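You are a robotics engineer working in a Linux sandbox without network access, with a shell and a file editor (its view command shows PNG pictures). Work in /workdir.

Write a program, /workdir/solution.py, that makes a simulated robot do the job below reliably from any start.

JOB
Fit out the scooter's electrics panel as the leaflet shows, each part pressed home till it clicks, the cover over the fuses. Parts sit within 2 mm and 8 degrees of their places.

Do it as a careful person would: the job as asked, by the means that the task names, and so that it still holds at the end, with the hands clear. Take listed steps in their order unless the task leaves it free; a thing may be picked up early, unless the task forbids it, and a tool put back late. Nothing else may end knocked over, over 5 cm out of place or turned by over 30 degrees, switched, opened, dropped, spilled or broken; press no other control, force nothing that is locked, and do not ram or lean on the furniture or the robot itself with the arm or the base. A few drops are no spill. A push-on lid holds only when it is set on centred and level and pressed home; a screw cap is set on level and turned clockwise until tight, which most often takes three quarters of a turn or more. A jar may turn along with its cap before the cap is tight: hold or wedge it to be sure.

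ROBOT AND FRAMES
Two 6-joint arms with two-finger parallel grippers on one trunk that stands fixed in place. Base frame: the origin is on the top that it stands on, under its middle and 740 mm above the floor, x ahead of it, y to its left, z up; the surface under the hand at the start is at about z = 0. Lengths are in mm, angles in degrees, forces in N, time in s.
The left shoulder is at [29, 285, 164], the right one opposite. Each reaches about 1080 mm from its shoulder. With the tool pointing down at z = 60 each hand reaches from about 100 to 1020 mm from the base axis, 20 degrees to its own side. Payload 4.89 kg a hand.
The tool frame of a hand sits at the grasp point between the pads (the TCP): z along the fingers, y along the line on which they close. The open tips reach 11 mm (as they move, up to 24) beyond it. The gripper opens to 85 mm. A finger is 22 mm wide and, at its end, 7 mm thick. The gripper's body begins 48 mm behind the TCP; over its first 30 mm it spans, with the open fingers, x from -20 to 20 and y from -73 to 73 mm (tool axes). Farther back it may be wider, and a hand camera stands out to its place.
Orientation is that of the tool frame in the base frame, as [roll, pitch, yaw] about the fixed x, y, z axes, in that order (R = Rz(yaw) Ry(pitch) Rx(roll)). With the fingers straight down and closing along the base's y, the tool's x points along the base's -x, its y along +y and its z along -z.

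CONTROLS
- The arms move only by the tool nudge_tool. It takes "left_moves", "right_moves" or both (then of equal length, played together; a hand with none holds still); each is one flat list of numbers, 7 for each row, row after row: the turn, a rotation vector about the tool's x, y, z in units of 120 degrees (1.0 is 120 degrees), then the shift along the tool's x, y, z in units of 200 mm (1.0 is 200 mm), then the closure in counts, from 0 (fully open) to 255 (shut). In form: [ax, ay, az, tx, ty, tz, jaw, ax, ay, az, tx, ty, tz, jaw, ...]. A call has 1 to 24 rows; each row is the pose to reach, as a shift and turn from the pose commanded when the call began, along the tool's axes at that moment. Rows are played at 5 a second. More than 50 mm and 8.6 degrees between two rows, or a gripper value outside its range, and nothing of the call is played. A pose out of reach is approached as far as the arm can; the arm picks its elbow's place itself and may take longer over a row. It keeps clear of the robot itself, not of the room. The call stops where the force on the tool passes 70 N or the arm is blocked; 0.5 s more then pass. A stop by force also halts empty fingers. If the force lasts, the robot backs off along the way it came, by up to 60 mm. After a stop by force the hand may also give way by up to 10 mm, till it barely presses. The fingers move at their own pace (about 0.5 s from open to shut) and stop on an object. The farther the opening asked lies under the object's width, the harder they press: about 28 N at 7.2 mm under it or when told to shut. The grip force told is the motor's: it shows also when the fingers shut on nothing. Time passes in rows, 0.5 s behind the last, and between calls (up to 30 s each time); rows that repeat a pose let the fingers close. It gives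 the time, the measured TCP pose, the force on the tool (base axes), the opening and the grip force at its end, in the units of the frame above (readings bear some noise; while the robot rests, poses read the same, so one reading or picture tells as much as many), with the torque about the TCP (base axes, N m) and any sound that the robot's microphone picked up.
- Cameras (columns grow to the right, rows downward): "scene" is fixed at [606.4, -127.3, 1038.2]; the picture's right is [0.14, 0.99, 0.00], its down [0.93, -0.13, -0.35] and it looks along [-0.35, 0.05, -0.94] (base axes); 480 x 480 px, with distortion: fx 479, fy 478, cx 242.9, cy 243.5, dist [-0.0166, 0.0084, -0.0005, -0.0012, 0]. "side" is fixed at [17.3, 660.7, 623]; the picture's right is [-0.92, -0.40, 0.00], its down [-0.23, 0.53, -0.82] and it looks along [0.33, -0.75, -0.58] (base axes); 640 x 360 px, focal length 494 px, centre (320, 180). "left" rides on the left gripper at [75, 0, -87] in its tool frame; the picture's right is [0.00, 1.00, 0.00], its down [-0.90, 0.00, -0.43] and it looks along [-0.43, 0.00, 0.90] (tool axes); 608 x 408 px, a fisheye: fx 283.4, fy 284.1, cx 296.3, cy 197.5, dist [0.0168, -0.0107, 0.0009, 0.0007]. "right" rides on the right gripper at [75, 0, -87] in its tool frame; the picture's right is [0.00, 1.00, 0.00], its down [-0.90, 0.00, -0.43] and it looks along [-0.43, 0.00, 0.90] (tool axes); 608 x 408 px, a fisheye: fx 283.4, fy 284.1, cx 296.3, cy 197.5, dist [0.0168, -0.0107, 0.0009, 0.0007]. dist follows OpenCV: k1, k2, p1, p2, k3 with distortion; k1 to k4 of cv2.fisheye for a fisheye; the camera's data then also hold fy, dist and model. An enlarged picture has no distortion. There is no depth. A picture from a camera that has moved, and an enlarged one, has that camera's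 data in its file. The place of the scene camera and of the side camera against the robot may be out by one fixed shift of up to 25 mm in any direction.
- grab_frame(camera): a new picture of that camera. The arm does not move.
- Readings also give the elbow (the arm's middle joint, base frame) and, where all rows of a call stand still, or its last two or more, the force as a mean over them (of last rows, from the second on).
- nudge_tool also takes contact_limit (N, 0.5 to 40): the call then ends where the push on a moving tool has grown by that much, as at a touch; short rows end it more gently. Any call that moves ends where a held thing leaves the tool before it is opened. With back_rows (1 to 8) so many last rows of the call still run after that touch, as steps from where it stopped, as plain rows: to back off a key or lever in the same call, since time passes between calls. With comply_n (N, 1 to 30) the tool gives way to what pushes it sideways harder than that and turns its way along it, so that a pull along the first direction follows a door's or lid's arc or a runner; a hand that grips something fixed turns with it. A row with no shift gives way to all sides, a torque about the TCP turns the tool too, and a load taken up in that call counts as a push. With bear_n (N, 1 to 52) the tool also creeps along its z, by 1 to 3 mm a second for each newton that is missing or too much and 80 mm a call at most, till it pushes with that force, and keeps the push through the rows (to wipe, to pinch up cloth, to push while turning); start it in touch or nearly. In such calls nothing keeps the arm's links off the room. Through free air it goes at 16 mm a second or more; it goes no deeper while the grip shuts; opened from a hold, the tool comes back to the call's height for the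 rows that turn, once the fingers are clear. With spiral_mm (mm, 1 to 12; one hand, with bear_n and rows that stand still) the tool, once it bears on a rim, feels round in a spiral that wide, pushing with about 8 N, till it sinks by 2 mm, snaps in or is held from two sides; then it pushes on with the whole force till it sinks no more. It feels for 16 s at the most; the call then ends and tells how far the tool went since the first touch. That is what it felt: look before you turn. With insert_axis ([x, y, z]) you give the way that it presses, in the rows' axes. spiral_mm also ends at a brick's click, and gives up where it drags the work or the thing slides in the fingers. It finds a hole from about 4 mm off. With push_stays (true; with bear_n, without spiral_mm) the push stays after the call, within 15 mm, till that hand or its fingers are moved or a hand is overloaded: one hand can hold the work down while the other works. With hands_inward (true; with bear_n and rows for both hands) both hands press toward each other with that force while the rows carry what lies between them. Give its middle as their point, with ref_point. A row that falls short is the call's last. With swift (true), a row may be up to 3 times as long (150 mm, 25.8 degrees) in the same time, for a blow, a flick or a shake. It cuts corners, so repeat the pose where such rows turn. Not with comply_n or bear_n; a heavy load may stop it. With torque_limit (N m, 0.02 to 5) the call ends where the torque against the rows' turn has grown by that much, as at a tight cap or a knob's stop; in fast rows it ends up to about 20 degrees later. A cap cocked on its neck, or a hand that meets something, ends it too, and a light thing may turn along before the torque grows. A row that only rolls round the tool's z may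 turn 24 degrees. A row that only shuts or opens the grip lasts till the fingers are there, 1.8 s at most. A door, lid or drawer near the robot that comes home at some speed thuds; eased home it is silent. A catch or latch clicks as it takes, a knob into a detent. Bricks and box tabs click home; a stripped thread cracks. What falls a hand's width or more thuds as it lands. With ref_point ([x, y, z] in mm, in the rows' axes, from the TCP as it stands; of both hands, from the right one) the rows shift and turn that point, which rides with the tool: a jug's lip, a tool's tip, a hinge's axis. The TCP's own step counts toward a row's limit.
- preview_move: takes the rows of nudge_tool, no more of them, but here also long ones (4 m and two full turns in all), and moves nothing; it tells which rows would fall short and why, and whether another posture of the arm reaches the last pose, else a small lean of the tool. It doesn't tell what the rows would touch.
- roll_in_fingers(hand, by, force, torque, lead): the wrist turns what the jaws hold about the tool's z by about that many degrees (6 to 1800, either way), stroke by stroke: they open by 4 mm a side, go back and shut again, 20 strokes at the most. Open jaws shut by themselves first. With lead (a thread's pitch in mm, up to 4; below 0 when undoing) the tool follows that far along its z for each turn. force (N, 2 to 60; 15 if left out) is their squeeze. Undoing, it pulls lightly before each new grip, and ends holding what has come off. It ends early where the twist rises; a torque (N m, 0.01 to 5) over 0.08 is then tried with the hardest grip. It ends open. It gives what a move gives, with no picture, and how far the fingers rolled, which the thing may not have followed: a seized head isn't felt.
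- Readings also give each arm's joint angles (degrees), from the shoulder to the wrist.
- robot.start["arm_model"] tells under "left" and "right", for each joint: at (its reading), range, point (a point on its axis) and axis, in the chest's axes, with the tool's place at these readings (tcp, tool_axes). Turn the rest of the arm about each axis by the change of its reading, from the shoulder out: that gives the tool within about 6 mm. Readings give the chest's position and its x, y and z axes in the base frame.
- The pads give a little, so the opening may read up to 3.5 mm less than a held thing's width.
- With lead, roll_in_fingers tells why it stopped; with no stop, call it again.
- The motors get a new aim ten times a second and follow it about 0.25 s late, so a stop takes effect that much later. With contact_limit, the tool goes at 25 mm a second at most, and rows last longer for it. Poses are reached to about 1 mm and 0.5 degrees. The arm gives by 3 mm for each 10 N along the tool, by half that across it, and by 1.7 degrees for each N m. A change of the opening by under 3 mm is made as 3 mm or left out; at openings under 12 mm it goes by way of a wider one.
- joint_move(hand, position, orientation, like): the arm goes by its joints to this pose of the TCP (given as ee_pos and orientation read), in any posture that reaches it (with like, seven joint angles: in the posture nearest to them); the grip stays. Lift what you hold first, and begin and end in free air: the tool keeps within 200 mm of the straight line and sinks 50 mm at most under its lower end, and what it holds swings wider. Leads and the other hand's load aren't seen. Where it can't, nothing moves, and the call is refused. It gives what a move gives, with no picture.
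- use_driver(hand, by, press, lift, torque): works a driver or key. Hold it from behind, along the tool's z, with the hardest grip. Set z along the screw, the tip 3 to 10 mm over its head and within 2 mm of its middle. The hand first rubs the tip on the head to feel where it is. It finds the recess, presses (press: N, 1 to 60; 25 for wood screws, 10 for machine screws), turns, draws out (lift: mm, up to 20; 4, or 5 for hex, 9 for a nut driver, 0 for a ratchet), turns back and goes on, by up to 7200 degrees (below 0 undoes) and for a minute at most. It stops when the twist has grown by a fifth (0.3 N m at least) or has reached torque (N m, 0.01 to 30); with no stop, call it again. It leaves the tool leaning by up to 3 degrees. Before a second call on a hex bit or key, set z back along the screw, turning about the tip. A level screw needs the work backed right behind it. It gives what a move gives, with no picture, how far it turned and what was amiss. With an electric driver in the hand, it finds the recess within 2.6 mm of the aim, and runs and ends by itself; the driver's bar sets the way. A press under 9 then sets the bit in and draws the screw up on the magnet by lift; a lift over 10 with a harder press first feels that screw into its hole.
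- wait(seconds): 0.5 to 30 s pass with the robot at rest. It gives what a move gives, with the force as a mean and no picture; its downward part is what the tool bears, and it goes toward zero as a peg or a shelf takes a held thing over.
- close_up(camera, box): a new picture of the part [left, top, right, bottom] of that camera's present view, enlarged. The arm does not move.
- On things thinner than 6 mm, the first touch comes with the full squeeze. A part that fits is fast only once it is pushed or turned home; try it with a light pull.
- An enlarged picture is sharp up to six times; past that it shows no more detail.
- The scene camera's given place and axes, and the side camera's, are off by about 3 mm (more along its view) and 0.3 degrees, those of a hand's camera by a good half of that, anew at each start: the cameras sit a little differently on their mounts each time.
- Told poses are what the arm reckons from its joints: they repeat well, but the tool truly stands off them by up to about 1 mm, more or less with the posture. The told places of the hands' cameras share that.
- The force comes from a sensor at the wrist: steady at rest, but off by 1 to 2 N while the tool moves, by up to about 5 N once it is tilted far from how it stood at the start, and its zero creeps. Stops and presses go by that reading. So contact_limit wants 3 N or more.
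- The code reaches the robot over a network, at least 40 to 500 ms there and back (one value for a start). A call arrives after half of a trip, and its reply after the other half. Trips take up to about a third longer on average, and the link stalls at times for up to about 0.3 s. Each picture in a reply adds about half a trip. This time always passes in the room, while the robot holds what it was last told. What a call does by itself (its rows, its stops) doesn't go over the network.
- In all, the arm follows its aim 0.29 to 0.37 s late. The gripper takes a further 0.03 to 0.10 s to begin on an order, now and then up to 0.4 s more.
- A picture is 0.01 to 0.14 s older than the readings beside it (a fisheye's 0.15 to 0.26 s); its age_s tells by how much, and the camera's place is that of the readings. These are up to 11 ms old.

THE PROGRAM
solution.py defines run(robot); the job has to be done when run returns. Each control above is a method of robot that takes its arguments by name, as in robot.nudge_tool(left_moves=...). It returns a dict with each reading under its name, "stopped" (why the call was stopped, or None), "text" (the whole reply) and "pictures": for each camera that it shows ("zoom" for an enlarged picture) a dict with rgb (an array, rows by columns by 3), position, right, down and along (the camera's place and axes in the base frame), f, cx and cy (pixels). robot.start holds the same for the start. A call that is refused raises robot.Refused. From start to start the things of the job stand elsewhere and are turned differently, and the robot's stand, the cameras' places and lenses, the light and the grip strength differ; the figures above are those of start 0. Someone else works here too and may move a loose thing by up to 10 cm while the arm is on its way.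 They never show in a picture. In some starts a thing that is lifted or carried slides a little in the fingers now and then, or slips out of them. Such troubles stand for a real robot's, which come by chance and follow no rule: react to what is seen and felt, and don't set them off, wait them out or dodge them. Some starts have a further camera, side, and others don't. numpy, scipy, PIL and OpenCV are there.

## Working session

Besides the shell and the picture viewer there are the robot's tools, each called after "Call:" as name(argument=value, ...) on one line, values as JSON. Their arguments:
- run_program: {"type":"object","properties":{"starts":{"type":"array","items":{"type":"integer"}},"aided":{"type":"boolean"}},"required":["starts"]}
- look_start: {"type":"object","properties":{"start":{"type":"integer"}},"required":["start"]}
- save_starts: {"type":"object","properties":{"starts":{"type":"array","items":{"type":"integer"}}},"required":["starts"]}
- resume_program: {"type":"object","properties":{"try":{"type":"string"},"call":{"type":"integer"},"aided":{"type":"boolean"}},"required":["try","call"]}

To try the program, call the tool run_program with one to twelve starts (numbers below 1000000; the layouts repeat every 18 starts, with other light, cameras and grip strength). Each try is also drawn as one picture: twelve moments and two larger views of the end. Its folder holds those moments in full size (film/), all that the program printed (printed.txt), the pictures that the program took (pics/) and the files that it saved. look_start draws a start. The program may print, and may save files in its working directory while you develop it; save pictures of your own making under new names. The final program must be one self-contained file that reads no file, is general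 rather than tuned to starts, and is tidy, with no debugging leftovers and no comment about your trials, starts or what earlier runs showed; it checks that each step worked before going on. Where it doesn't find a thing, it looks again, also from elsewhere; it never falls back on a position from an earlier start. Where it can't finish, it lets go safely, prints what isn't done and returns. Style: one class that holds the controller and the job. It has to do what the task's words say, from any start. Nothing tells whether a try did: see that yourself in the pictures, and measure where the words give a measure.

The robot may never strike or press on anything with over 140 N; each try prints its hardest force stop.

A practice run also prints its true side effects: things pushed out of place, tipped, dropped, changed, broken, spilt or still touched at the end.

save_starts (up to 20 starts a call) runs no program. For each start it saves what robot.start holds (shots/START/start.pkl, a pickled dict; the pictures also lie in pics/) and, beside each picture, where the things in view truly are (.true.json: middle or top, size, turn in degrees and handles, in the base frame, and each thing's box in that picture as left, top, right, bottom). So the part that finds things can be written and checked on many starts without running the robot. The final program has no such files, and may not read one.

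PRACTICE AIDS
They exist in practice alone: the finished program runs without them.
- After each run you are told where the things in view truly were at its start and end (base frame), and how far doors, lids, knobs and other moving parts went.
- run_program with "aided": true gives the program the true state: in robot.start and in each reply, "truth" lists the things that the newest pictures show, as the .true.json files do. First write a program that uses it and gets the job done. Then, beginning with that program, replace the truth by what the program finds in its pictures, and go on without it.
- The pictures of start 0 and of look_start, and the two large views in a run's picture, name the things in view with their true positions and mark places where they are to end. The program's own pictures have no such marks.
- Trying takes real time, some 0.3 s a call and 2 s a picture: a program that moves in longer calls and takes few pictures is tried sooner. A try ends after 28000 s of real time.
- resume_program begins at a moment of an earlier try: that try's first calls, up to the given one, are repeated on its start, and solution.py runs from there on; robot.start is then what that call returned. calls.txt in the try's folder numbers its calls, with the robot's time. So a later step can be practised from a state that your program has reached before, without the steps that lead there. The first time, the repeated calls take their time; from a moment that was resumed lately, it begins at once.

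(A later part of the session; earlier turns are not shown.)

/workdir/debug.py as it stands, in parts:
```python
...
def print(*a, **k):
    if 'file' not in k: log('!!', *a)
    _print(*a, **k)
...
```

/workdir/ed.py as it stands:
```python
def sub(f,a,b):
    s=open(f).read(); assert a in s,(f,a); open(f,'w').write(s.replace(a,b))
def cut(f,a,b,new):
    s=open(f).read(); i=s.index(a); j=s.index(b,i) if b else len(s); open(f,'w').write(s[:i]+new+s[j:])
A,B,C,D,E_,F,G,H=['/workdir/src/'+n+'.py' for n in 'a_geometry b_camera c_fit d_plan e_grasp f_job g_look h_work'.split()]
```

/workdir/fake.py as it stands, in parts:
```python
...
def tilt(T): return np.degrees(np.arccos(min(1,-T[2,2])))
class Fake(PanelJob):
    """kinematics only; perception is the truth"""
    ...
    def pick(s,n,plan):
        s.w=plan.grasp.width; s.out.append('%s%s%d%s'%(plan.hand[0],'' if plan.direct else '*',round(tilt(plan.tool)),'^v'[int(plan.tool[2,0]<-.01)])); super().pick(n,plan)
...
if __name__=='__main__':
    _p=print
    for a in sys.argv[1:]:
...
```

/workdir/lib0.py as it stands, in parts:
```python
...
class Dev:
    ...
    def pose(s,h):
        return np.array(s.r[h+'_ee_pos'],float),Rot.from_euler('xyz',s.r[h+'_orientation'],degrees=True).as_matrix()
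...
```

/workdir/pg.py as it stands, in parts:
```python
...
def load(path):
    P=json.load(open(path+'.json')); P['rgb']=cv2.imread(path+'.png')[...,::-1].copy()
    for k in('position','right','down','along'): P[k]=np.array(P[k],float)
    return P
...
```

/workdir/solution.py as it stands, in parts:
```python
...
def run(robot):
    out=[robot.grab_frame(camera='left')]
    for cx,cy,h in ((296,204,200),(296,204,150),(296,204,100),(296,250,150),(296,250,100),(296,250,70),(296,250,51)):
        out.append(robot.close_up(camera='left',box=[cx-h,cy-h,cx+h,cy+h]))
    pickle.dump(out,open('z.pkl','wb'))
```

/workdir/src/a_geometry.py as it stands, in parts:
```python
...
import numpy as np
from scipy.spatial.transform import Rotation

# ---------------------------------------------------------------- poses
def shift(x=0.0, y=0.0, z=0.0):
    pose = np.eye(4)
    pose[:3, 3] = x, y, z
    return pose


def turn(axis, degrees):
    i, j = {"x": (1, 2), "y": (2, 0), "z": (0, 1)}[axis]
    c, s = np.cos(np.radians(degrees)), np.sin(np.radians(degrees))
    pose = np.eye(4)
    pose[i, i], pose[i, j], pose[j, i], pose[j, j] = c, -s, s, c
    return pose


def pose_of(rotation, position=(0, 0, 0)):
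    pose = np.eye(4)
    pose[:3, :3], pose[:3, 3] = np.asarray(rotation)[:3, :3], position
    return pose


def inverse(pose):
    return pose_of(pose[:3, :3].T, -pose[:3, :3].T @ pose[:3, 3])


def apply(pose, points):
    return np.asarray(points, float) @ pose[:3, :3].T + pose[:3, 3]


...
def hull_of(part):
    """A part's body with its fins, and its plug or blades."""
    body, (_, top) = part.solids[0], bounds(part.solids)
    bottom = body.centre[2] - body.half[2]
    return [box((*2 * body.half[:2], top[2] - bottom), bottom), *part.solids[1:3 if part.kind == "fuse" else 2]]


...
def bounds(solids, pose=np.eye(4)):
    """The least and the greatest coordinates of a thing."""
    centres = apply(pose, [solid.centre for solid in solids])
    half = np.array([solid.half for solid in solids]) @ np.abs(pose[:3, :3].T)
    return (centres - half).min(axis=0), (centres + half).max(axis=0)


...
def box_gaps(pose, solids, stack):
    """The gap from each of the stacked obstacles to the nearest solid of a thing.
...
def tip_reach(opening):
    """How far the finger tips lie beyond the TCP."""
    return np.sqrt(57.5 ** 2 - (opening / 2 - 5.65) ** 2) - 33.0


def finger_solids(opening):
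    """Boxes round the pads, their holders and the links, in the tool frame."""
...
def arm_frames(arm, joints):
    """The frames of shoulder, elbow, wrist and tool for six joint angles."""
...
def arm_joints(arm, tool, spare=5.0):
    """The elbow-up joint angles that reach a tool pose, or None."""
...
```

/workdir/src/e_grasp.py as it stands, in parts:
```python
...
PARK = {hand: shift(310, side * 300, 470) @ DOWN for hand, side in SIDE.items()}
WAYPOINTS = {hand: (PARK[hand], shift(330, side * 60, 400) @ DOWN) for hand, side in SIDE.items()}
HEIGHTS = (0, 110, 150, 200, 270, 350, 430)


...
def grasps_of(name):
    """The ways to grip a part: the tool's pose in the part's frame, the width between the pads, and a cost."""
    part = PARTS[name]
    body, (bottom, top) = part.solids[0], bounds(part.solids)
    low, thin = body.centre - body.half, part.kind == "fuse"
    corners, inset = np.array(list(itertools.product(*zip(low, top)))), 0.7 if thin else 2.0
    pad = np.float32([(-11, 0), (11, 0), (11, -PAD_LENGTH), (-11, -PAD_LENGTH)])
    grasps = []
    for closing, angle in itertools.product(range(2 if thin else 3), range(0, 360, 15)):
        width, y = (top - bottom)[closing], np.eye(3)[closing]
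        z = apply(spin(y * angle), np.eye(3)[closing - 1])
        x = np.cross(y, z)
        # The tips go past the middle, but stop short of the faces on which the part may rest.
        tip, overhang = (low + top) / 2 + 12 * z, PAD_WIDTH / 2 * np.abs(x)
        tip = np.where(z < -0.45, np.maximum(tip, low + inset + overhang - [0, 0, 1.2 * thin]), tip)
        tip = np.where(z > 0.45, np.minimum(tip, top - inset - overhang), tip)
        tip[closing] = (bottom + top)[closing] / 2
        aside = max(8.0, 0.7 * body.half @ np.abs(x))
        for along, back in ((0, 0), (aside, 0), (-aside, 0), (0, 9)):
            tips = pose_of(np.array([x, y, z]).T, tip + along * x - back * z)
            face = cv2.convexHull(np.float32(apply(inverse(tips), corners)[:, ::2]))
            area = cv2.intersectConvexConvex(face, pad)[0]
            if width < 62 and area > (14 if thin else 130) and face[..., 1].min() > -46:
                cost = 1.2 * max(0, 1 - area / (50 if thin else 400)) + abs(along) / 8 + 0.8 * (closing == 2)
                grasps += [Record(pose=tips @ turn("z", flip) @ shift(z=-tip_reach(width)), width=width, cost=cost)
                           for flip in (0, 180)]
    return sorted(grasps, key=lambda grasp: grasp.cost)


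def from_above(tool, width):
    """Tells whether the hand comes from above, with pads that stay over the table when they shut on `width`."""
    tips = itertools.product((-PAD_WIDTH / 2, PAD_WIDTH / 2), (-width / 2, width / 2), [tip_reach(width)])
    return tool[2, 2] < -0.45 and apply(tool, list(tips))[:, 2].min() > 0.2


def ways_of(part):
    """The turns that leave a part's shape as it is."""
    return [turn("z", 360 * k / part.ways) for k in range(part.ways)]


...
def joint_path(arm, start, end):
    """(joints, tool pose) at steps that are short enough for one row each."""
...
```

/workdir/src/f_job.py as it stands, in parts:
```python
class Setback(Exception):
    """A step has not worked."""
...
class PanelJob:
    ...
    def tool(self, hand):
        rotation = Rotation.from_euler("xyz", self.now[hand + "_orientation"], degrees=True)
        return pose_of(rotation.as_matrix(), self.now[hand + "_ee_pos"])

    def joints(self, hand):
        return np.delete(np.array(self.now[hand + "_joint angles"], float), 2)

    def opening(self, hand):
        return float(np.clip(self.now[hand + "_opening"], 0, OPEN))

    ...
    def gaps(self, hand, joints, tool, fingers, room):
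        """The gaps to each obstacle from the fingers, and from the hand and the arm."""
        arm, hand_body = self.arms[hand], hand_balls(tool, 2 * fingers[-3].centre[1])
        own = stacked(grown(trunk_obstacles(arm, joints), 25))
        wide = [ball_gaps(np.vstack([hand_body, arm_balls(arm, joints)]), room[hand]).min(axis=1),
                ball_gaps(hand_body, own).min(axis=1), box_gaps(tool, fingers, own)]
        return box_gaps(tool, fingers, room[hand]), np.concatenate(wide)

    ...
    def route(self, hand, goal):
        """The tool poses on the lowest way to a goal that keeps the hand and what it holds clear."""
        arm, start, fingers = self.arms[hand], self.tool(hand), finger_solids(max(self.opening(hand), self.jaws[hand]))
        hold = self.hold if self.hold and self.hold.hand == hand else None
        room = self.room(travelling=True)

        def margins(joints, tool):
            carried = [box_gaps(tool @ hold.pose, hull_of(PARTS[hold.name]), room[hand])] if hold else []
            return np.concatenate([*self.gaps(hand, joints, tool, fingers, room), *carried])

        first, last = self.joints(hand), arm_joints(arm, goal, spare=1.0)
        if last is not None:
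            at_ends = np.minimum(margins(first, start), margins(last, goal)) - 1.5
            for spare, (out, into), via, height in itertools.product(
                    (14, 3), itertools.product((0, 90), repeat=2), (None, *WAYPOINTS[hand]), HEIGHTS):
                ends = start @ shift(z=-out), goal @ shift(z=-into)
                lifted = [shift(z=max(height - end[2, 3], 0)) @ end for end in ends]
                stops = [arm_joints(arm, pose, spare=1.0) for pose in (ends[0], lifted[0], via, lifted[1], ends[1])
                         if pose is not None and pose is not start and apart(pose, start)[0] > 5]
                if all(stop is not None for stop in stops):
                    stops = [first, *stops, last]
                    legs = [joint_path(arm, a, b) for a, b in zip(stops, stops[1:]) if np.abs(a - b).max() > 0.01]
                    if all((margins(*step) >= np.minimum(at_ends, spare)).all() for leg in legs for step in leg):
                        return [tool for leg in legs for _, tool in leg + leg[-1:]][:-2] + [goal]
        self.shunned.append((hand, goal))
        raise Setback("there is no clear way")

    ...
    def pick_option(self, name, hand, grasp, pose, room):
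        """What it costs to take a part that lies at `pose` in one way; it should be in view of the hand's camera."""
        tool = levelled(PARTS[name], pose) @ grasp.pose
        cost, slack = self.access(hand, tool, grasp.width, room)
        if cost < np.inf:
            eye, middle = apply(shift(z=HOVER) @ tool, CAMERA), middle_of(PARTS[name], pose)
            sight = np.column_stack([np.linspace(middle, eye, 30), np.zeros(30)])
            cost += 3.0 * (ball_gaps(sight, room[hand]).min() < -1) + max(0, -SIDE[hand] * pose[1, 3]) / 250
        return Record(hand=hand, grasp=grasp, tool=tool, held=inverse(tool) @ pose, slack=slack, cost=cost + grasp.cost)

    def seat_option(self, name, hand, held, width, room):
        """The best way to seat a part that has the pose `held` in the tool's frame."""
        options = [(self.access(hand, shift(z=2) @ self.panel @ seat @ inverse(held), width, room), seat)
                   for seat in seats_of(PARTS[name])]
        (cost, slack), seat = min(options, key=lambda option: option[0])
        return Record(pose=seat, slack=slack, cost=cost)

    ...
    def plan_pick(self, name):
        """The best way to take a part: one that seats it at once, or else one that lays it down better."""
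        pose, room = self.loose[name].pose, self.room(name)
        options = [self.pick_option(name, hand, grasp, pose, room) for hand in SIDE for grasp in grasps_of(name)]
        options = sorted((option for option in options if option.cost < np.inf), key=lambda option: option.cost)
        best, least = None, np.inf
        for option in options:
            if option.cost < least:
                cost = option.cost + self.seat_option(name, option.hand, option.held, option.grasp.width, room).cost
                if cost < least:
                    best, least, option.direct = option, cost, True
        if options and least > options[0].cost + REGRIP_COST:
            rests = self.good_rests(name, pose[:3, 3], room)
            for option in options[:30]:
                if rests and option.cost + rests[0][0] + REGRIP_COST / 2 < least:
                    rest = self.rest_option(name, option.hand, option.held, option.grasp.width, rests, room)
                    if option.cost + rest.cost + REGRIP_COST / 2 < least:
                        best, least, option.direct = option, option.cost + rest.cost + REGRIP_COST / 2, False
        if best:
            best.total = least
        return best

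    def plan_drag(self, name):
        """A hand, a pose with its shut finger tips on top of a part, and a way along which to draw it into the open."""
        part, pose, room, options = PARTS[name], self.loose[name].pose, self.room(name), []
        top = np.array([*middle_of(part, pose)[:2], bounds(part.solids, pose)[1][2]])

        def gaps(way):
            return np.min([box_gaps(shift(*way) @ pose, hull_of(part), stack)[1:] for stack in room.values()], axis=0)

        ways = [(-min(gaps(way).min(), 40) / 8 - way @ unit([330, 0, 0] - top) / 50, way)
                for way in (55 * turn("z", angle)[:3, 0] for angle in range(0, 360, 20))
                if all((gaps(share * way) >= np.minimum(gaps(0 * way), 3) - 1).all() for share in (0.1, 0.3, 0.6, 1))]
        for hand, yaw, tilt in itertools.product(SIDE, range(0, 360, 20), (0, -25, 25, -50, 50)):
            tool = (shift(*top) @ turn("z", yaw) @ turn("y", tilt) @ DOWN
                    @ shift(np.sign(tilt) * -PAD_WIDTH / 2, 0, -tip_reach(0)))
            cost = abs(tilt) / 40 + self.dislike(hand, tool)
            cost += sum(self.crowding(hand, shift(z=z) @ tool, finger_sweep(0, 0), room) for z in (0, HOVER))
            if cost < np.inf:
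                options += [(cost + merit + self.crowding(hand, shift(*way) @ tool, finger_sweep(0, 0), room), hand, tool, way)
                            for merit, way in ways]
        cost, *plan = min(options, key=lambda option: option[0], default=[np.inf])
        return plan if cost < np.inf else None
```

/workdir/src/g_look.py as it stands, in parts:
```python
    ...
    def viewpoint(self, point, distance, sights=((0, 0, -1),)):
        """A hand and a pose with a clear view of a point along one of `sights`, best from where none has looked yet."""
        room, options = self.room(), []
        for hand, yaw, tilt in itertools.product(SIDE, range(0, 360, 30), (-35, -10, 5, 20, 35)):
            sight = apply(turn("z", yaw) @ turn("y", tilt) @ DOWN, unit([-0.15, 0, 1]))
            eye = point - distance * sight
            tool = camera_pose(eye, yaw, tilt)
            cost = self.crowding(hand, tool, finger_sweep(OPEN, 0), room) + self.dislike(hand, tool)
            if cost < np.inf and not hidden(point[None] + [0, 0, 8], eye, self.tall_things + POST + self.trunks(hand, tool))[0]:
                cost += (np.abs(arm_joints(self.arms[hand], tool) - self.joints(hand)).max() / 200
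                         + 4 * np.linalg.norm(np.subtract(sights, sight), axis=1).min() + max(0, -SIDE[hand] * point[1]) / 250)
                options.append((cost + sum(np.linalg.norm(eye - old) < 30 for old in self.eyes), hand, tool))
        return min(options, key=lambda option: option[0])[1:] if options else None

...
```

```bash
cd /workdir; export OMP_NUM_THREADS=1; cat > t28.py <<'E'
from fake import *
import fake
class Stop(Exception): pass
class D(Fake):
    def route(s,hand,goal):
        try: return super().route(hand,goal)
        except Setback:
            arm=s.arms[hand]; print('FAIL',hand,s.out[-3:],'\nstart',s.tool(hand)[:3,3],s.joints(hand),'\ngoal',goal[:3,3],arm_joints(arm,goal,spare=1.),'hold',s.hold and s.hold.name, 'tilt',tilt(s.tool(hand)),tilt(goal))
            room=s.room(travelling=True); fingers=finger_solids(max(s.opening(hand),s.jaws[hand])); n=len(room[hand].half)
            def margins(j,t): return np.concatenate(s.gaps(hand,j,t,fingers,room))
            def show(m): return [(int(i//n),int(i%n),room[hand].poses[i%n][:3,3].round().tolist() if i<2*n else 'own',round(float(m[i]),1)) for i in np.argsort(m)[:4]]
            a,b=s.joints(hand),arm_joints(arm,goal,spare=1.)
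            print(show(margins(a,s.tool(hand)))); print(show(margins(b,goal)))
            for h in HEIGHTS:
                L=[shift(z=max(h-e[2,3],0))@e for e in (s.tool(hand),goal)]
                J=[arm_joints(arm,x,spare=1.) for x in L]
                print(h,[j is not None for j in J],end=' ')
                if all(j is not None for j in J):
                    ends=np.minimum(margins(a,s.tool(hand)),margins(b,goal))-1.5
                    for p,q in zip([a,*J],[*J,b]):
                        M=np.min([margins(*x) for x in joint_path(arm,p,q)],axis=0)-np.minimum(ends,3); print(show(M)[:1],end=' ')
                print()
            raise Stop
for k in sys.argv[1:]:
    try: D(int(k)).run()
    except Stop: pass
E
timeout 500 python3 t28.py 0 9 10 11; cat /dev/null; python3 -c "
import pickle;s=pickle.load(open('/workdir/shots/0/start.pkl','rb'));print(s['arm_model']['left']['range'],s['arm_model']['right']['range'])"
```

```text
FAIL left ['r60^', '>30v', '|yel'] 
start [310. 300. 470.] [ -3.25 -29.14  92.33  63.19  90.    -3.25] 
goal [ 197.15 -376.83   72.08] [  66.42   51.32   55.71  101.9    75.89 -110.23] hold None tilt 0.0 15.000000003459908
[(1, 57, [400.0, 1086.0, 400.0], 92.8), (0, 57, [400.0, 1086.0, 400.0], 209.4), (2, 2, 'own', 237.5), (2, 5, 'own', 265.1)]
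[(1, 59, [60.0, -420.0, 79.0], 17.6), (1, 60, [64.0, -345.0, 164.0], 18.2), (0, 55, [400.0, 0.0, -50.0], 30.3), (0, 59, [60.0, -420.0, 79.0], 34.7)]
0 [True, True] [(1, 57, [400.0, 1086.0, 400.0], 89.8)] [(1, 64, [290.0, -300.0, 600.0], -46.9)] [(1, 59, [60.0, -420.0, 79.0], 14.6)] 
110 [True, True] [(1, 57, [400.0, 1086.0, 400.0], 89.8)] [(1, 64, [290.0, -300.0, 600.0], -70.0)] [(1, 59, [60.0, -420.0, 79.0], 14.6)] 
150 [True, True] [(1, 57, [400.0, 1086.0, 400.0], 89.8)] [(1, 64, [290.0, -300.0, 600.0], -97.1)] [(1, 64, [290.0, -300.0, 600.0], 13.1)] 
200 [True, True] [(1, 57, [400.0, 1086.0, 400.0], 89.8)] [(1, 64, [290.0, -300.0, 600.0], -118.8)] [(1, 64, [290.0, -300.0, 600.0], -29.0)] 
270 [True, True] [(1, 57, [400.0, 1086.0, 400.0], 89.8)] [(1, 64, [290.0, -300.0, 600.0], -129.4)] [(1, 64, [290.0, -300.0, 600.0], -96.1)] 
350 [True, False] 
430 [True, False] 
FAIL right ['|sta', 'r*0^'] 
start [247.88 428.68  69.1 ] [  68.64   60.89   37.86   98.75   90.   -141.36] 
goal [ 310. -300.  470.] [ -3.28 -29.15  92.34  63.19  90.    -3.28] hold None tilt 0.0 0.0
[(0, 48, [250.0, 425.0, 14.0], 18.4), (0, 55, [400.0, 0.0, -50.0], 19.7), (0, 49, [241.0, 441.0, 14.0], 22.4), (1, 59, [60.0, 420.0, 79.0], 39.9)]
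[(1, 58, [400.0, -1064.0, 400.0], 71.2), (0, 58, [400.0, -1064.0, 400.0], 205.5), (2, 2, 'own', 237.5), (2, 5, 'own', 259.6)]
0 [True, True] [(0, 48, [250.0, 425.0, 14.0], 15.4)] [(1, 64, [290.0, 300.0, 600.0], -62.8)] [(1, 58, [400.0, -1064.0, 400.0], 68.2)] 
110 [True, True] [(1, 64, [290.0, 300.0, 600.0], 22.9)] [(1, 64, [290.0, 300.0, 600.0], -86.8)] [(1, 58, [400.0, -1064.0, 400.0], 68.2)] 
150 [True, True] [(1, 64, [290.0, 300.0, 600.0], -15.0)] [(1, 64, [290.0, 300.0, 600.0], -108.4)] [(1, 58, [400.0, -1064.0, 400.0], 68.2)] 
200 [False, True] 
270 [False, True] 
350 [False, True] 
430 [False, True] 
orange fuse: the fingers cannot get at it
orange fuse: the fingers cannot get at it
Not done: the orange fuse is not fitted.
Not done: the fuse cover is not fitted.
FAIL right ['r60^', '>30v', '|gre'] 
start [ 226.21 -117.65  109.01] [ 36.1  -12.73 137.13 120.37  87.06  36.  ] 
goal [ 152.01 -114.75   67.41] [ 86.77  14.4  147.02 152.35 149.58 -79.51] hold None tilt 4.999999999999919 59.99999999809087
[(1, 58, [400.0, -1067.0, 400.0], 35.4), (0, 44, [283.0, -14.0, 44.0], 40.2), (0, 45, [283.0, -14.0, 29.0], 62.4), (0, 7, [283.0, -14.0, 29.0], 64.4)]
[(1, 53, [-15.0, 0.0, 87.0], 4.4), (1, 54, [-90.0, 0.0, 480.0], 18.5), (0, 55, [400.0, 0.0, -50.0], 24.1), (1, 55, [400.0, 0.0, -50.0], 31.5)]
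0 [True, True] [(1, 58, [400.0, -1067.0, 400.0], 32.4)] [(1, 54, [-90.0, 0.0, 480.0], -15.0)] [(1, 53, [-15.0, 0.0, 87.0], 1.5)] 
110 [True, True] [(1, 58, [400.0, -1067.0, 400.0], 31.9)] [(1, 54, [-90.0, 0.0, 480.0], -10.6)] [(1, 53, [-15.0, 0.0, 87.0], 1.5)] 
150 [True, True] [(1, 58, [400.0, -1067.0, 400.0], 15.7)] [(1, 54, [-90.0, 0.0, 480.0], -7.8)] [(1, 53, [-15.0, 0.0, 87.0], 1.5)] 
200 [True, True] [(1, 58, [400.0, -1067.0, 400.0], 2.2)] [(1, 58, [400.0, -1067.0, 400.0], -11.9)] [(1, 53, [-15.0, 0.0, 87.0], 1.5)] 
270 [True, True] [(1, 58, [400.0, -1067.0, 400.0], -6.9)] [(1, 58, [400.0, -1067.0, 400.0], -45.7)] [(1, 54, [-90.0, 0.0, 480.0], -10.7)] 
350 [True, True] [(1, 58, [400.0, -1067.0, 400.0], -6.8)] [(1, 58, [400.0, -1067.0, 400.0], -72.0)] [(1, 58, [400.0, -1067.0, 400.0], -40.7)] 
430 [True, True] [(1, 58, [400.0, -1067.0, 400.0], 2.0)] [(1, 58, [400.0, -1067.0, 400.0], -78.8)] [(1, 58, [400.0, -1067.0, 400.0], -55.6)] 
[[-170.0, 170.0], [-95.0, 112.0], [0.0, 0.0], [2.0, 164.0], [-66.0, 273.0], [-170.0, 170.0], [-175.0, 175.0]] [[-170.0, 170.0], [-95.0, 112.0], [0.0, 0.0], [2.0, 164.0], [-66.0, 273.0], [-170.0, 170.0], [-175.0, 175.0]]
```

```bash
cd /workdir; export OMP_NUM_THREADS=1; cat > /tmp/e.py <<'E'
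from ed import *
sub(A,"from scipy.spatial.transform import Rotation\n","from scipy.sparse.csgraph import dijkstra\nfrom scipy.spatial.transform import Rotation\n")
sub(E_,'''WAYPOINTS = {hand: (PARK[hand], shift(330, side * 60, 400) @ DOWN) for hand, side in SIDE.items()}
HEIGHTS = (0, 110, 150, 200, 270, 350, 430)
''','')
s=open(E_).read()
s+='''

def posture_holds(arm, joints):
    """Tells whether the arm, sent to the tool pose of these joint angles, takes these very angles."""
    taken = arm_joints(arm, arm_frames(arm, joints)[3], spare=1.0)
    return taken is not None and np.abs(taken - joints).max() < 0.1 and abs(joints[4] - 90) < 78


def stopovers(arm, first, last, strays):
    """Joint angles at which a way may bend: back from and above its ends, and at `strays` places near the direct way."""
    poses = [shift(z=up) @ arm_frames(arm, end)[3] @ shift(z=-back)
             for end in (first, last) for back in (0, 90) for up in (0, 40, 80, 140, 220, 320) if back or up]
    stops = [joints for joints in (arm_joints(arm, pose) for pose in poses) if joints is not None]
    chance = np.random.default_rng(strays)
    for share in np.clip(chance.uniform(-0.3, 1.3, strays), 0, 1):
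        stops.append(first + share * (last - first) + chance.normal(0, 25, 6) * chance.uniform(0.2, 1))
    return [joints for joints in stops if posture_holds(arm, joints)]


def shortest_way(stops, passable, patience=400):
    """The shortest chain of stops from the first to the second, or None. Only the legs that it needs are tried."""
    lengths = np.linalg.norm((stops[:, None] - stops) * [1, 1, 1, 0.6, 0.6, 0.4], axis=2) + 8
    passable = functools.cache(passable)
    for _ in range(patience):
        before, chain = dijkstra(lengths, indices=1, return_predecessors=True)[1], [0]
        while chain[-1] != 1:
            if before[chain[-1]] < 0:
                return None
            chain.append(before[chain[-1]])
        barred = next((leg for leg in itertools.pairwise(chain) if not passable(*leg)), None)
        if barred is None:
            return stops[chain]
        lengths[barred] = lengths[barred[::-1]] = np.inf
    return None
'''
open(E_,'w').write(s)
cut(F,'''        first, last = self.joints(hand), arm_joints(arm, goal, spare=1.0)
''','''        self.shunned.append((hand, goal))
        raise Setback("there is no clear way")''','''        first, last = self.joints(hand), arm_joints(arm, goal, spare=1.0)
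        for strays, spare in ((0, 14), (120, 14), (121, 6), (250, 2)) * (last is not None):
            least = np.minimum(np.minimum(margins(first, start), margins(last, goal)) - 1.5, spare)
            stops = np.array([first, last] + [joints for joints in stopovers(arm, first, last, strays)
                                              if (margins(joints, arm_frames(arm, joints)[3]) >= least).all()])

            def passable(a, b):
                steps = joint_path(arm, stops[a], stops[b])
                return all((margins(*step) >= least).all() for step in steps[::-3] + steps)

            way = shortest_way(stops, passable)
            if way is not None:
                legs = [joint_path(arm, a, b) for a, b in itertools.pairwise(way)]
                return [tool for leg in legs for _, tool in leg + leg[-1:]][:-2] + [goal]
''')
sub(F,'"""The tool poses on the lowest way to a goal','"""The tool poses on a short way to a goal')
sub(F,"+ max(0, -SIDE[hand] * pose[1, 3]) / 250","+ overreach(hand, middle)")
sub(G," + max(0, -SIDE[hand] * point[1]) / 250)"," + overreach(hand, point))")
sub(E_,'''def ways_of(part):''','''def overreach(hand, point):
    """The cost of working on the other hand's side."""
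    return (max(0, -SIDE[hand] * point[1]) / 150) ** 2


def ways_of(part):''')
E
python3 /tmp/e.py 2>&1 || PYTHONPATH=/workdir python3 /tmp/e.py
sed -i 's/^    _p=print/    _p=print; import builtins/; s/^        print=lambda m: J.out.append(\(.*\))$/        builtins.print=lambda m: J.out.append(\1)/' fake.py; tail -6 fake.py
(timeout 560 python3 fake.py 0 1 2 3 4 5 6 7 8 > o1.txt 2>&1 &  timeout 560 python3 fake.py 9 10 11 12 13 14 15 16 17 > o2.txt 2>&1; wait); cut -c1-330 o1.txt o2.txt
```

```text
if __name__=='__main__':
    _p=print; import builtins
    for a in sys.argv[1:]:
        k,*seed=map(int,a.split(':')); J=Fake(k,*seed); t0=time.time()
        builtins.print=lambda m: J.out.append('!'+m.split(': ')[-1][:24])
        J.run(); _p(a,'%.0fs sim%.0f'%(time.time()-t0,J.rows/5),' '.join(J.out).replace(' |','|').replace(' >','>'),flush=True)
0 28s sim435 |sta l30^>60v|lam r30v>60^|fla l45^>45v|vol r0^>0^|ign r0^>0^|dio l30v>60^|gre r60^>30v|yel l*15v r60^>30v|blu r*15v r60^>30v|red r60^>30v|ora r*0^ r60^>30v|cov l0^>0^
1 40s sim486 |sta l45^>45v|lam r30^>60v|fla r30v>60^|vol r0^>0^|ign r0^>0^|dio r30v>60^|gre r*0^ r60^>30v|yel r*0^ r60^>30v|blu l*15v r60^>30v|red r*0^ r60^>30v|ora r*0^ r60^>30v|cov l0^>0^
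2 38s sim476 |sta l30v>60^|lam l45^>45v|fla l62^>30v|vol r0^>0^|ign l0^>0^|dio l30^>60v|gre l*15v r60^>30v|yel r*0^ l60^>30v|blu l*0^ r60^>30v|red r*0^ r60^>30v|ora r60^>30v|cov l0^>0^
3 56s sim504 |sta l*15v l45^>45v|lam l*15^ l45^>45v|fla l*45^ l45^>45v|vol r0^>0^|ign r0^>0^|dio l*30v l30^>60v|gre l*0^ r60^>30v|yel r60^>30v|blu NODRAG !the fingers cannot get a|red l*0^ r60^>30v|ora l*0^ r60^>30v|blu NODRAG !the fingers cannot get a !the blue fuse is not fit !the fuse cover is not fi
4 41s sim441 |sta l30^>60v|lam l45^>45v|fla l45^>45v|vol r0^>0^|ign r0^>0^|dio l*15^ l60^>30v|gre NODRAG !the fingers cannot get a|yel r*0^ r60^>30v|blu r*0^ r60^>30v|red r*0^ r60^>30v|ora l*15^ r60^>30v|gre NODRAG !the fingers cannot get a !the green fuse is not fi !the fuse cover is not fi
5 56s sim479 |sta r*0^ l45^>45v|lam l*30v l45^>45v|fla l45^>45v|vol r0^>0^|ign r0^>0^|dio l*0^ l60^>30v|gre l*0^ r60^>30v|yel NODRAG !the fingers cannot get a|blu r*0^ r60^>30v|red l*15^ r60^>30v|ora r*0^ r60^>30v|yel NODRAG !the fingers cannot get a !the yellow fuse is not f !the fuse cover is not fi
6 46s sim519 |sta l45^>45v|lam l45^>45v|fla l*2^ l45^>45v|vol r0^>0^|ign r0^>0^|dio l30^>60v|gre l*0^ r60^>30v|yel r*0^ r60^>30v|blu r*0^ r60^>30v|red l*0^ r60^>30v|ora r*0^ r60^>30v|cov l0^>0^
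7 36s sim453 |sta l45^>45v|lam l30v>60^|fla l*0^ l45^>45v|vol r0^>0^|ign r0^>0^|dio l*15v l60^>30v|gre r60^>30v|yel r60^>30v|blu r60^>30v|red r*0^ r60^>30v|ora r*0^ r60^>30v|cov l0^>0^
8 50s sim443 |sta l*15^ l45^>45v|lam r30v>60^|fla l*15v l45^>45v|vol r0^>0^|ign r0^>0^|dio l30v>60^|gre NODRAG !the fingers cannot get a|yel r*0^ r60^>30v|blu r*0^ r60^>30v|red r*0^ r60^>30v|ora r*0^ r60^>30v|gre NODRAG !the fingers cannot get a !the green fuse is not fi !the fuse cover is not fi
9 52s sim534 |sta r*0^ l45^>45v|lam l*15^ l45^>45v|fla r*60^ l60^>30v|vol l0^>0^|ign r0^>0^|dio l*0^ r60^>30v|gre r*15v r60^>30v|yel r60^>30v|blu r60^>30v|red r60^>30v|ora r*0^ r60^>30v|cov l0^>0^
10 34s sim384 |sta l45^>45v|lam l30v>60^|fla r32v>60^|vol r0^>0^|ign r0^>0^|dio l*30v l60^>30v|gre l*0^ l60^>30v|yel r60^>30v|blu r*0^ r60^>30v|red r*0^ r60^>30v|ora NODRAG !the fingers cannot get a|ora NODRAG !the fingers cannot get a !the orange fuse is not f !the fuse cover is not fi
11 48s sim525 |sta l45^>45v|lam l*15v l45^>45v|fla l*15v l45^>45v|vol r15^>15^|ign l15^>15^|dio l*0^ r60^>30v|gre r60^>30v|yel r*0^ r60^>30v|blu r60^>30v|red l*0^ r60^>30v|ora r*15v r60^>30v|cov l0^>0^
12 22s sim405 |sta l45^>45v|lam l45^>45v|fla r46^>45v|vol r0^>0^|ign r0^>0^|dio l60^>30v|gre r60^>30v|yel l60^>30v|blu l*0^ l60^>30v|red l*0^ l60^>30v|ora r60^>30v|cov l0^>0^
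13 29s sim350 |sta l45^>45v|lam l*15v l45^>45v|fla l30^>60v|vol r15v>15v|ign r0^>0^|dio l30v>60^|gre r60^>30v|yel NODRAG !the fingers cannot get a|blu r60^>30v|red r*0^ r60^>30v|ora r*15v r60^>30v|yel NODRAG !the fingers cannot get a !the yellow fuse is not f !the fuse cover is not fi
14 44s sim468 |sta r30v>60^|lam l*0^ l45^>45v|fla l47v>45^|vol r0^>0^|ign r30v>30v|dio l*30^ l60^>30v|gre r60^>30v|yel l60^>30v|blu r*0^ r60^>30v|red r*0^ r60^>30v|ora r*0^ r60^>30v|cov l0^>0^
15 40s sim382 |sta l60^>30v|lam l45^>45v|fla l45^>45v|vol r0^>0^|ign r0^>0^|dio r30v>60^|gre r*0^ r60^>30v|yel r*0^ r60^>30v|blu r*0^ r60^>30v|red r*0^ r60^>30v|ora NODRAG !the fingers cannot get a|ora NODRAG !the fingers cannot get a !the orange fuse is not f !the fuse cover is not fi
16 37s sim443 |sta l45^>45v|lam l45^>45v|fla l45^>45v|vol l0^>0^|ign l0^>0^|dio l30v>60^|gre r*0^ r60^>30v|yel r60^>30v|blu r*0^ r60^>30v|red r*0^ r60^>30v|ora r*0^ r60^>30v|cov l15^>15^
17 37s sim382 |sta r45^>45v|lam l30v>60^|fla l*0^ l45v>45^|vol r30v>30v|ign r0^>0^|dio l60^>30v|gre NODRAG !the fingers cannot get a|yel r*0^ r60^>30v|blu r*0^ r60^>30v|red r*0^ r60^>30v|ora r60^>30v|gre NODRAG !the fingers cannot get a !the green fuse is not fi !the fuse cover is not fi
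```

```bash
cd /workdir; export OMP_NUM_THREADS=1; cat > t29.py <<'E'
from fake import *
for k,n in ((3,'blue fuse'),(4,'green fuse'),(5,'yellow fuse'),(8,'green fuse'),(10,'orange fuse'),(13,'yellow fuse'),(15,'orange fuse'),(17,'green fuse')):
    J=Fake(k); P=J.loose[n].pose; part=PARTS[n]
    for m in PARTS:
        if m==n: break
        J.loose.pop(m)
    room=J.room(n)
    g=box_gaps(P,hull_of(part),room['left']); i=np.argsort(g)[1:3]
    print(k,n,P[:3,3],'up',P[2,:3],'bounds z',bounds(part.solids,P)[0][2].round(2),bounds(part.solids,P)[1][2].round(2),'near',g[i],room['left'].poses[i,:3,3].round().tolist())
    G=[g for g in grasps_of(n) if from_above(P@g.pose,g.width)]
    print('   above',len(G), [ (g.width,round(tilt(P@g.pose))) for g in G[:5]])
E
python3 t29.py
```

```text
3 blue fuse [101.21  -8.64   2.6 ] up [-0.  1.  0.] bounds z -0.0 5.2 near [27.21 42.63] [[0.0, 0.0, 10.0], [155.0, 12.0, 3.0]]
   above 12 [(np.float64(19.1), 0), (np.float64(19.1), 0), (np.float64(19.1), 15), (np.float64(19.1), 15), (np.float64(19.1), 15)]
4 green fuse [  87.06 -234.89    2.6 ] up [ 0.  1. -0.] bounds z -0.0 5.2 near [78.53 79.85] [[64.0, -345.0, 164.0], [60.0, -420.0, 79.0]]
   above 12 [(np.float64(19.1), 0), (np.float64(19.1), 0), (np.float64(19.1), 15), (np.float64(19.1), 15), (np.float64(19.1), 15)]
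5 yellow fuse [ 186.88 -257.76    2.6 ] up [0. 1. 0.] bounds z -0.0 5.2 near [26.41 33.51] [[238.0, -191.0, 2.0], [237.0, -255.0, 8.0]]
   above 12 [(np.float64(19.1), 0), (np.float64(19.1), 0), (np.float64(19.1), 15), (np.float64(19.1), 15), (np.float64(19.1), 15)]
8 green fuse [ 149.78 -279.06    2.6 ] up [-0.  1.  0.] bounds z 0.0 5.2 near [63.56 65.33] [[60.0, -420.0, 79.0], [242.0, -291.0, 2.0]]
   above 12 [(np.float64(19.1), 0), (np.float64(19.1), 0), (np.float64(19.1), 15), (np.float64(19.1), 15), (np.float64(19.1), 15)]
10 orange fuse [ 146.38 -219.98    2.6 ] up [0. 1. 0.] bounds z -0.0 5.2 near [ 89.81 101.77] [[64.0, -345.0, 164.0], [-35.0, -276.0, 350.0]]
   above 12 [(np.float64(19.1), 0), (np.float64(19.1), 0), (np.float64(19.1), 15), (np.float64(19.1), 15), (np.float64(19.1), 15)]
13 yellow fuse [ 174.19 -224.66    2.6 ] up [-0.  1. -0.] bounds z -0.0 5.2 near [23.37 30.47] [[241.0, -238.0, 2.0], [241.0, -238.0, 8.0]]
   above 12 [(np.float64(19.1), 0), (np.float64(19.1), 0), (np.float64(19.1), 15), (np.float64(19.1), 15), (np.float64(19.1), 15)]
15 orange fuse [ 150.44 -238.15    2.6 ] up [ 0.  1. -0.] bounds z -0.0 5.2 near [88.89 94.66] [[64.0, -345.0, 164.0], [60.0, -420.0, 79.0]]
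   above 12 [(np.float64(19.1), 0), (np.float64(19.1), 0), (np.float64(19.1), 15), (np.float64(19.1), 15), (np.float64(19.1), 15)]
17 green fuse [ 190.17 -364.3     2.6 ] up [0. 1. 0.] bounds z 0.0 5.2 near [39.14 67.24] [[60.0, -420.0, 79.0], [287.0, -338.0, 2.0]]
   above 12 [(np.float64(19.1), 0), (np.float64(19.1), 0), (np.float64(19.1), 15), (np.float64(19.1), 15), (np.float64(19.1), 15)]
```

```bash
cd /workdir; export OMP_NUM_THREADS=1; python3 - <<'E'
from ed import *
sub(F,"np.sign(tilt) * -PAD_WIDTH / 2","np.sign(tilt) * PAD_WIDTH / 2")
E
cat >> t29.py <<'E'
    p=J.plan_drag(n); print('   drag',p and (p[0],tilt(p[1]),p[2]))
for g in grasps_of(n):
    T=P@g.pose
    if T[2,2]<-.3 and g.width>10 and g.pose[0,1]>0:
        tips=apply(T,list(itertools.product((-11,11),(0,),[tip_reach(g.width)])))
        print(round(tilt(T)),g.pose[:3,2],'cost %.2f'%g.cost,'low %.2f'%tips[:,2].min(),'corner in part',apply(inverse(P),tips[tips[:,2].argmin()]),from_above(T,g.width))
E
python3 t29.py | grep -v above
```

```text
3 blue fuse [101.21  -8.64   2.6 ] up [-0.  1.  0.] bounds z -0.0 5.2 near [27.21 42.63] [[0.0, 0.0, 10.0], [155.0, 12.0, 3.0]]
   drag ('left', np.float64(50.0), array([ 27.5 , -47.63,   0.  ]))
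4 green fuse [  87.06 -234.89    2.6 ] up [ 0.  1. -0.] bounds z -0.0 5.2 near [78.53 79.85] [[64.0, -345.0, 164.0], [60.0, -420.0, 79.0]]
   drag ('right', np.float64(25.000000000000004), array([42.13, 35.35,  0.  ]))
5 yellow fuse [ 186.88 -257.76    2.6 ] up [0. 1. 0.] bounds z -0.0 5.2 near [26.41 33.51] [[238.0, -191.0, 2.0], [237.0, -255.0, 8.0]]
   drag ('right', np.float64(25.000000000000004), array([-27.5 ,  47.63,   0.  ]))
8 green fuse [ 149.78 -279.06    2.6 ] up [-0.  1.  0.] bounds z 0.0 5.2 near [63.56 65.33] [[60.0, -420.0, 79.0], [242.0, -291.0, 2.0]]
   drag ('right', np.float64(25.000000000000004), array([ 9.55, 54.16,  0.  ]))
10 orange fuse [ 146.38 -219.98    2.6 ] up [0. 1. 0.] bounds z -0.0 5.2 near [ 89.81 101.77] [[64.0, -345.0, 164.0], [-35.0, -276.0, 350.0]]
   drag ('right', np.float64(25.000000000000004), array([42.13, 35.35,  0.  ]))
13 yellow fuse [ 174.19 -224.66    2.6 ] up [-0.  1. -0.] bounds z -0.0 5.2 near [23.37 30.47] [[241.0, -238.0, 2.0], [241.0, -238.0, 8.0]]
   drag ('right', np.float64(25.000000000000004), array([-51.68,  18.81,   0.  ]))
15 orange fuse [ 150.44 -238.15    2.6 ] up [ 0.  1. -0.] bounds z -0.0 5.2 near [88.89 94.66] [[64.0, -345.0, 164.0], [60.0, -420.0, 79.0]]
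   drag ('right', np.float64(25.000000000000004), array([27.5 , 47.63,  0.  ]))
17 green fuse [ 190.17 -364.3     2.6 ] up [0. 1. 0.] bounds z 0.0 5.2 near [39.14 67.24] [[60.0, -420.0, 79.0], [287.0, -338.0, 2.0]]
   drag ('left', np.float64(25.000000000000004), array([ 9.55, 54.16,  0.  ]))
0 [ 0. -1.  0.] cost 0.00 low 0.70 corner in part [-0.  -1.9  2. ] True
15 [ 0.   -0.97  0.26] cost 0.42 low 0.70 corner in part [-0.   -1.9   5.48] True
15 [ 0.   -0.97 -0.26] cost 0.42 low 0.70 corner in part [-0.   -1.9  20.52] True
60 [ 0.   -0.5  -0.87] cost 0.83 low 0.70 corner in part [ 0.  -1.9 17. ] True
0 [ 0. -1.  0.] cost 1.17 low 0.70 corner in part [-0.  -1.9 -6. ] True
0 [ 0. -1.  0.] cost 1.17 low 0.70 corner in part [ 0.  -1.9 10. ] True
15 [ 0.   -0.97  0.26] cost 1.44 low -1.37 corner in part [-0.   -3.97 -2.25] False
15 [ 0.   -0.97 -0.26] cost 1.44 low -1.37 corner in part [-0.   -3.97 28.25] False
60 [ 0.   -0.5  -0.87] cost 1.75 low -6.23 corner in part [ 0.   -8.83 21.  ] False
```

```bash
cd /workdir; export OMP_NUM_THREADS=1; python3 - <<'E'
from ed import *
sub(E_,'''        aside = max(8.0, 0.7 * body.half @ np.abs(x))
        for along, back in ((0, 0), (aside, 0), (-aside, 0), (0, 9)):
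            tips = pose_of(np.array([x, y, z]).T, tip + along * x - back * z)
''','''        aside = np.array([0, 0, 4.0]) if thin else max(8.0, 0.7 * body.half @ np.abs(x)) * x
        for steps, back in [(0, 0), (1, 0), (-1, 0), (0, 9)] + [(2, 0), (-2, 0)] * thin:
            tips = pose_of(np.array([x, y, z]).T, tip + steps * aside - back * z)
''')
sub(E_,"cost = 1.2 * max(0, 1 - area / (50 if thin else 400)) + abs(along) / 8 + 0.8 * (closing == 2)",
 "cost = (1.2 * max(0, 1 - area / (50 if thin else 400)) + np.linalg.norm(steps * aside) / 8\n                        + 0.8 * (closing == 2))")
sub(F,'''        pose, room = self.loose[name].pose, self.room(name)
        options = [self.pick_option(name, hand, grasp, pose, room) for hand in SIDE for grasp in grasps_of(name)]
        options = sorted((option for option in options if option.cost < np.inf), key=lambda option: option.cost)
        best, least = None, np.inf
''','''        pose, room = self.loose[name].pose, self.room(name)
        options, best, least = self.pick_options(name, pose, room), None, np.inf
''')
sub(F,'''    def seat_option(''','''    def pick_options(self, name, pose, room):
        options = [self.pick_option(name, hand, grasp, pose, room) for hand in SIDE for grasp in grasps_of(name)]
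        return sorted((option for option in options if option.cost < np.inf), key=lambda option: option.cost)

    def seat_option(''')
cut(F,'''        ways = [(-min(gaps''','''        for hand, yaw, tilt in''','''        def outlook(way):
            picks = self.pick_options(name, shift(*way) @ pose, room)
            return min([DEAD_END_COST] + [pick.cost for pick in picks]) - min(gaps(way).min(), 40) / 8

        ways = [(outlook(way), way) for way in (length * turn("z", angle)[:3, 0] for angle in range(0, 360, 30) for length in (50, 90))
                if all((gaps(share * way) >= np.minimum(gaps(0 * way), 3) - 1).all() for share in (0.1, 0.25, 0.5, 0.75, 1))]
''')
E
python3 t29.py | grep -v above
(timeout 560 python3 fake.py 0 1 2 3 4 5 6 7 8 > o1.txt 2>&1 &  timeout 560 python3 fake.py 9 10 11 12 13 14 15 16 17 > o2.txt 2>&1; wait); cut -c1-330 o1.txt o2.txt | sed 's/|sta.*|gre/ |gre/'
```

```text
3 blue fuse [101.21  -8.64   2.6 ] up [-0.  1.  0.] bounds z -0.0 5.2 near [27.21 42.63] [[0.0, 0.0, 10.0], [155.0, 12.0, 3.0]]
   drag ('left', np.float64(50.0), array([ 45.  , -77.94,   0.  ]))
4 green fuse [  87.06 -234.89    2.6 ] up [ 0.  1. -0.] bounds z -0.0 5.2 near [78.53 79.85] [[64.0, -345.0, 164.0], [60.0, -420.0, 79.0]]
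   drag ('right', np.float64(25.000000000000004), array([45.  , 77.94,  0.  ]))
5 yellow fuse [ 186.88 -257.76    2.6 ] up [0. 1. 0.] bounds z -0.0 5.2 near [26.41 33.51] [[238.0, -191.0, 2.0], [237.0, -255.0, 8.0]]
   drag ('right', np.float64(25.000000000000004), array([-25. ,  43.3,   0. ]))
8 green fuse [ 149.78 -279.06    2.6 ] up [-0.  1.  0.] bounds z 0.0 5.2 near [63.56 65.33] [[60.0, -420.0, 79.0], [242.0, -291.0, 2.0]]
   drag ('right', np.float64(25.000000000000004), array([25. , 43.3,  0. ]))
10 orange fuse [ 146.38 -219.98    2.6 ] up [0. 1. 0.] bounds z -0.0 5.2 near [ 89.81 101.77] [[64.0, -345.0, 164.0], [-35.0, -276.0, 350.0]]
   drag ('right', np.float64(25.000000000000004), array([77.94, 45.  ,  0.  ]))
13 yellow fuse [ 174.19 -224.66    2.6 ] up [-0.  1. -0.] bounds z -0.0 5.2 near [23.37 30.47] [[241.0, -238.0, 2.0], [241.0, -238.0, 8.0]]
   drag ('right', np.float64(25.000000000000004), array([-77.94,  45.  ,   0.  ]))
15 orange fuse [ 150.44 -238.15    2.6 ] up [ 0.  1. -0.] bounds z -0.0 5.2 near [88.89 94.66] [[64.0, -345.0, 164.0], [60.0, -420.0, 79.0]]
   drag ('right', np.float64(25.000000000000004), array([77.94, 45.  ,  0.  ]))
17 green fuse [ 190.17 -364.3     2.6 ] up [0. 1. 0.] bounds z 0.0 5.2 near [39.14 67.24] [[60.0, -420.0, 79.0], [287.0, -338.0, 2.0]]
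   drag ('left', np.float64(25.000000000000004), array([25. , 43.3,  0. ]))
0 [ 0. -1.  0.] cost 0.00 low 0.70 corner in part [-0.  -1.9  2. ] True
15 [ 0.   -0.97  0.26] cost 0.42 low 0.70 corner in part [-0.   -1.9   5.48] True
15 [ 0.   -0.97 -0.26] cost 0.42 low 0.70 corner in part [-0.   -1.9  20.52] True
0 [ 0. -1.  0.] cost 0.50 low 0.70 corner in part [-0.  -1.9  6. ] True
0 [ 0. -1.  0.] cost 0.50 low 0.70 corner in part [-0.  -1.9 -2. ] True
60 [ 0.   -0.5  -0.87] cost 0.83 low 0.70 corner in part [ 0.  -1.9 17. ] True
15 [ 0.   -0.97  0.26] cost 0.88 low 0.70 corner in part [-0.   -1.9   9.48] True
15 [ 0.   -0.97 -0.26] cost 0.88 low 0.70 corner in part [ 0.   -1.9  16.52] True
60 [ 0.   -0.5  -0.87] cost 1.15 low 0.70 corner in part [ 0.  -1.9 13. ] True
0 [ 0. -1.  0.] cost 1.17 low 0.70 corner in part [ 0.  -1.9 10. ] True
0 [ 0. -1.  0.] cost 1.17 low 0.70 corner in part [-0.  -1.9 -6. ] True
60 [ 0.   -0.5   0.87] cost 1.18 low 0.70 corner in part [-0.  -1.9 11.8] True
15 [ 0.   -0.97  0.26] cost 1.25 low 0.70 corner in part [-0.   -1.9   1.48] True
15 [ 0.   -0.97 -0.26] cost 1.25 low 0.70 corner in part [ 0.   -1.9  24.52] True
45 [ 0.   -0.71 -0.71] cost 1.29 low 0.70 corner in part [ 0.   -1.9  17.56] True
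15 [ 0.   -0.97  0.26] cost 1.60 low 0.70 corner in part [-0.   -1.9  13.48] True
15 [ 0.   -0.97 -0.26] cost 1.60 low 0.70 corner in part [-0.   -1.9  12.52] True
60 [ 0.   -0.5   0.87] cost 1.64 low 0.70 corner in part [-0.  -1.9 15.8] True
60 [ 0.   -0.5  -0.87] cost 1.64 low 0.70 corner in part [ 0.  -1.9  9. ] True
30 [ 0.   -0.87 -0.5 ] cost 1.64 low 0.70 corner in part [-0.   -1.9  17.05] True
30 [ 0.   -0.87  0.5 ] cost 1.68 low 0.70 corner in part [ 0.   -1.9   7.75] True
45 [ 0.   -0.71  0.71] cost 1.71 low 0.70 corner in part [ 0.   -1.9  11.24] True
45 [ 0.   -0.71 -0.71] cost 1.71 low 0.70 corner in part [-0.   -1.9  13.56] True
0 32s sim428  |gre r45^>45v|yel r*30v r60^>30v|blu r*15v r60^>30v|red r60^>30v|ora r*0^ r60^>30v|cov l0^>0^
1 31s sim424  |gre r45^>45v|yel r*0^ r60^>30v|blu r*45^ r60^>30v|red r*0^ r60^>30v|ora r45^>45v|cov l0^>0^
2 43s sim476  |gre l*15v r60^>30v|yel r*0^ l60^>30v|blu l*0^ r60^>30v|red r*0^ r60^>30v|ora r60^>30v|cov l0^>0^
3 77s sim605  |gre l*0^ r60^>30v|yel r60^>30v|blu DRAG l*0^ r60^>30v|red l*0^ r60^>30v|ora l*0^ r60^>30v|cov l0^>0^
4 49s sim491  |gre r*45^ r60^>30v|yel r*0^ r60^>30v|blu r*0^ r60^>30v|red r45v>45^|ora l*15^ r60^>30v|cov l0^>0^
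5 68s sim544  |gre l*0^ r60^>30v|yel r*45^ r60^>30v|blu r*0^ r60^>30v|red l*15^ r60^>30v|ora r45^>45v|cov l0^>0^
6 45s sim480  |gre r*30^ r60^>30v|yel r*0^ r60^>30v|blu r45v>45^|red l*0^ r60^>30v|ora r*0^ r60^>30v|cov l0^>0^
7 39s sim452  |gre r60^>30v|yel r60^>30v|blu r45^>45v|red r*0^ r60^>30v|ora r*0^ r60^>30v|cov l0^>0^
8 71s sim573  |gre l*45v r*45^ r60^>30v|yel r*0^ r60^>30v|blu r*0^ r60^>30v|red r*0^ r60^>30v|ora r*0^ r60^>30v|cov l0^>0^
9 49s sim518  |gre r*15v r60^>30v|yel r60^>30v|blu r60^>30v|red r60^>30v|ora r60^>30v|cov l0^>0^
10 40s sim437  |gre l45v>45^|yel r45^>45v|blu r*0^ r60^>30v|red r*0^ r60^>30v|ora r*30v r60^>30v|cov l0^>0^
11 52s sim525  |gre r60^>30v|yel r*0^ r60^>30v|blu r60^>30v|red l*0^ r60^>30v|ora r*15v r60^>30v|cov l0^>0^
12 26s sim399  |gre r45^>45v|yel l45^>45v|blu l*0^ l60^>30v|red l*0^ l60^>30v|ora r45v>45^|cov l0^>0^
13 40s sim431  |gre r60^>30v|yel r*30v r60^>30v|blu r60^>30v|red r*0^ r60^>30v|ora r*15v r60^>30v|cov l0^>0^
14 36s sim402  |gre r60^>30v|yel r45^>45v|blu r*0^ r60^>30v|red r45v>45^|ora r45v>45^|cov l0^>0^
15 56s sim466  |gre r*0^ r60^>30v|yel r*0^ r60^>30v|blu r*0^ r60^>30v|red r*0^ r60^>30v|ora r*45^ r60^>30v|cov l0^>0^
16 34s sim420  |gre r*0^ r60^>30v|yel r60^>30v|blu r*0^ r60^>30v|red r45^>45v|ora r*0^ r60^>30v|cov l15^>15^
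17 38s sim458  |gre DRAG r60^>30v|yel r*0^ r60^>30v|blu r*0^ r60^>30v|red r45v>45^|ora r60^>30v|cov l30^>30^
```

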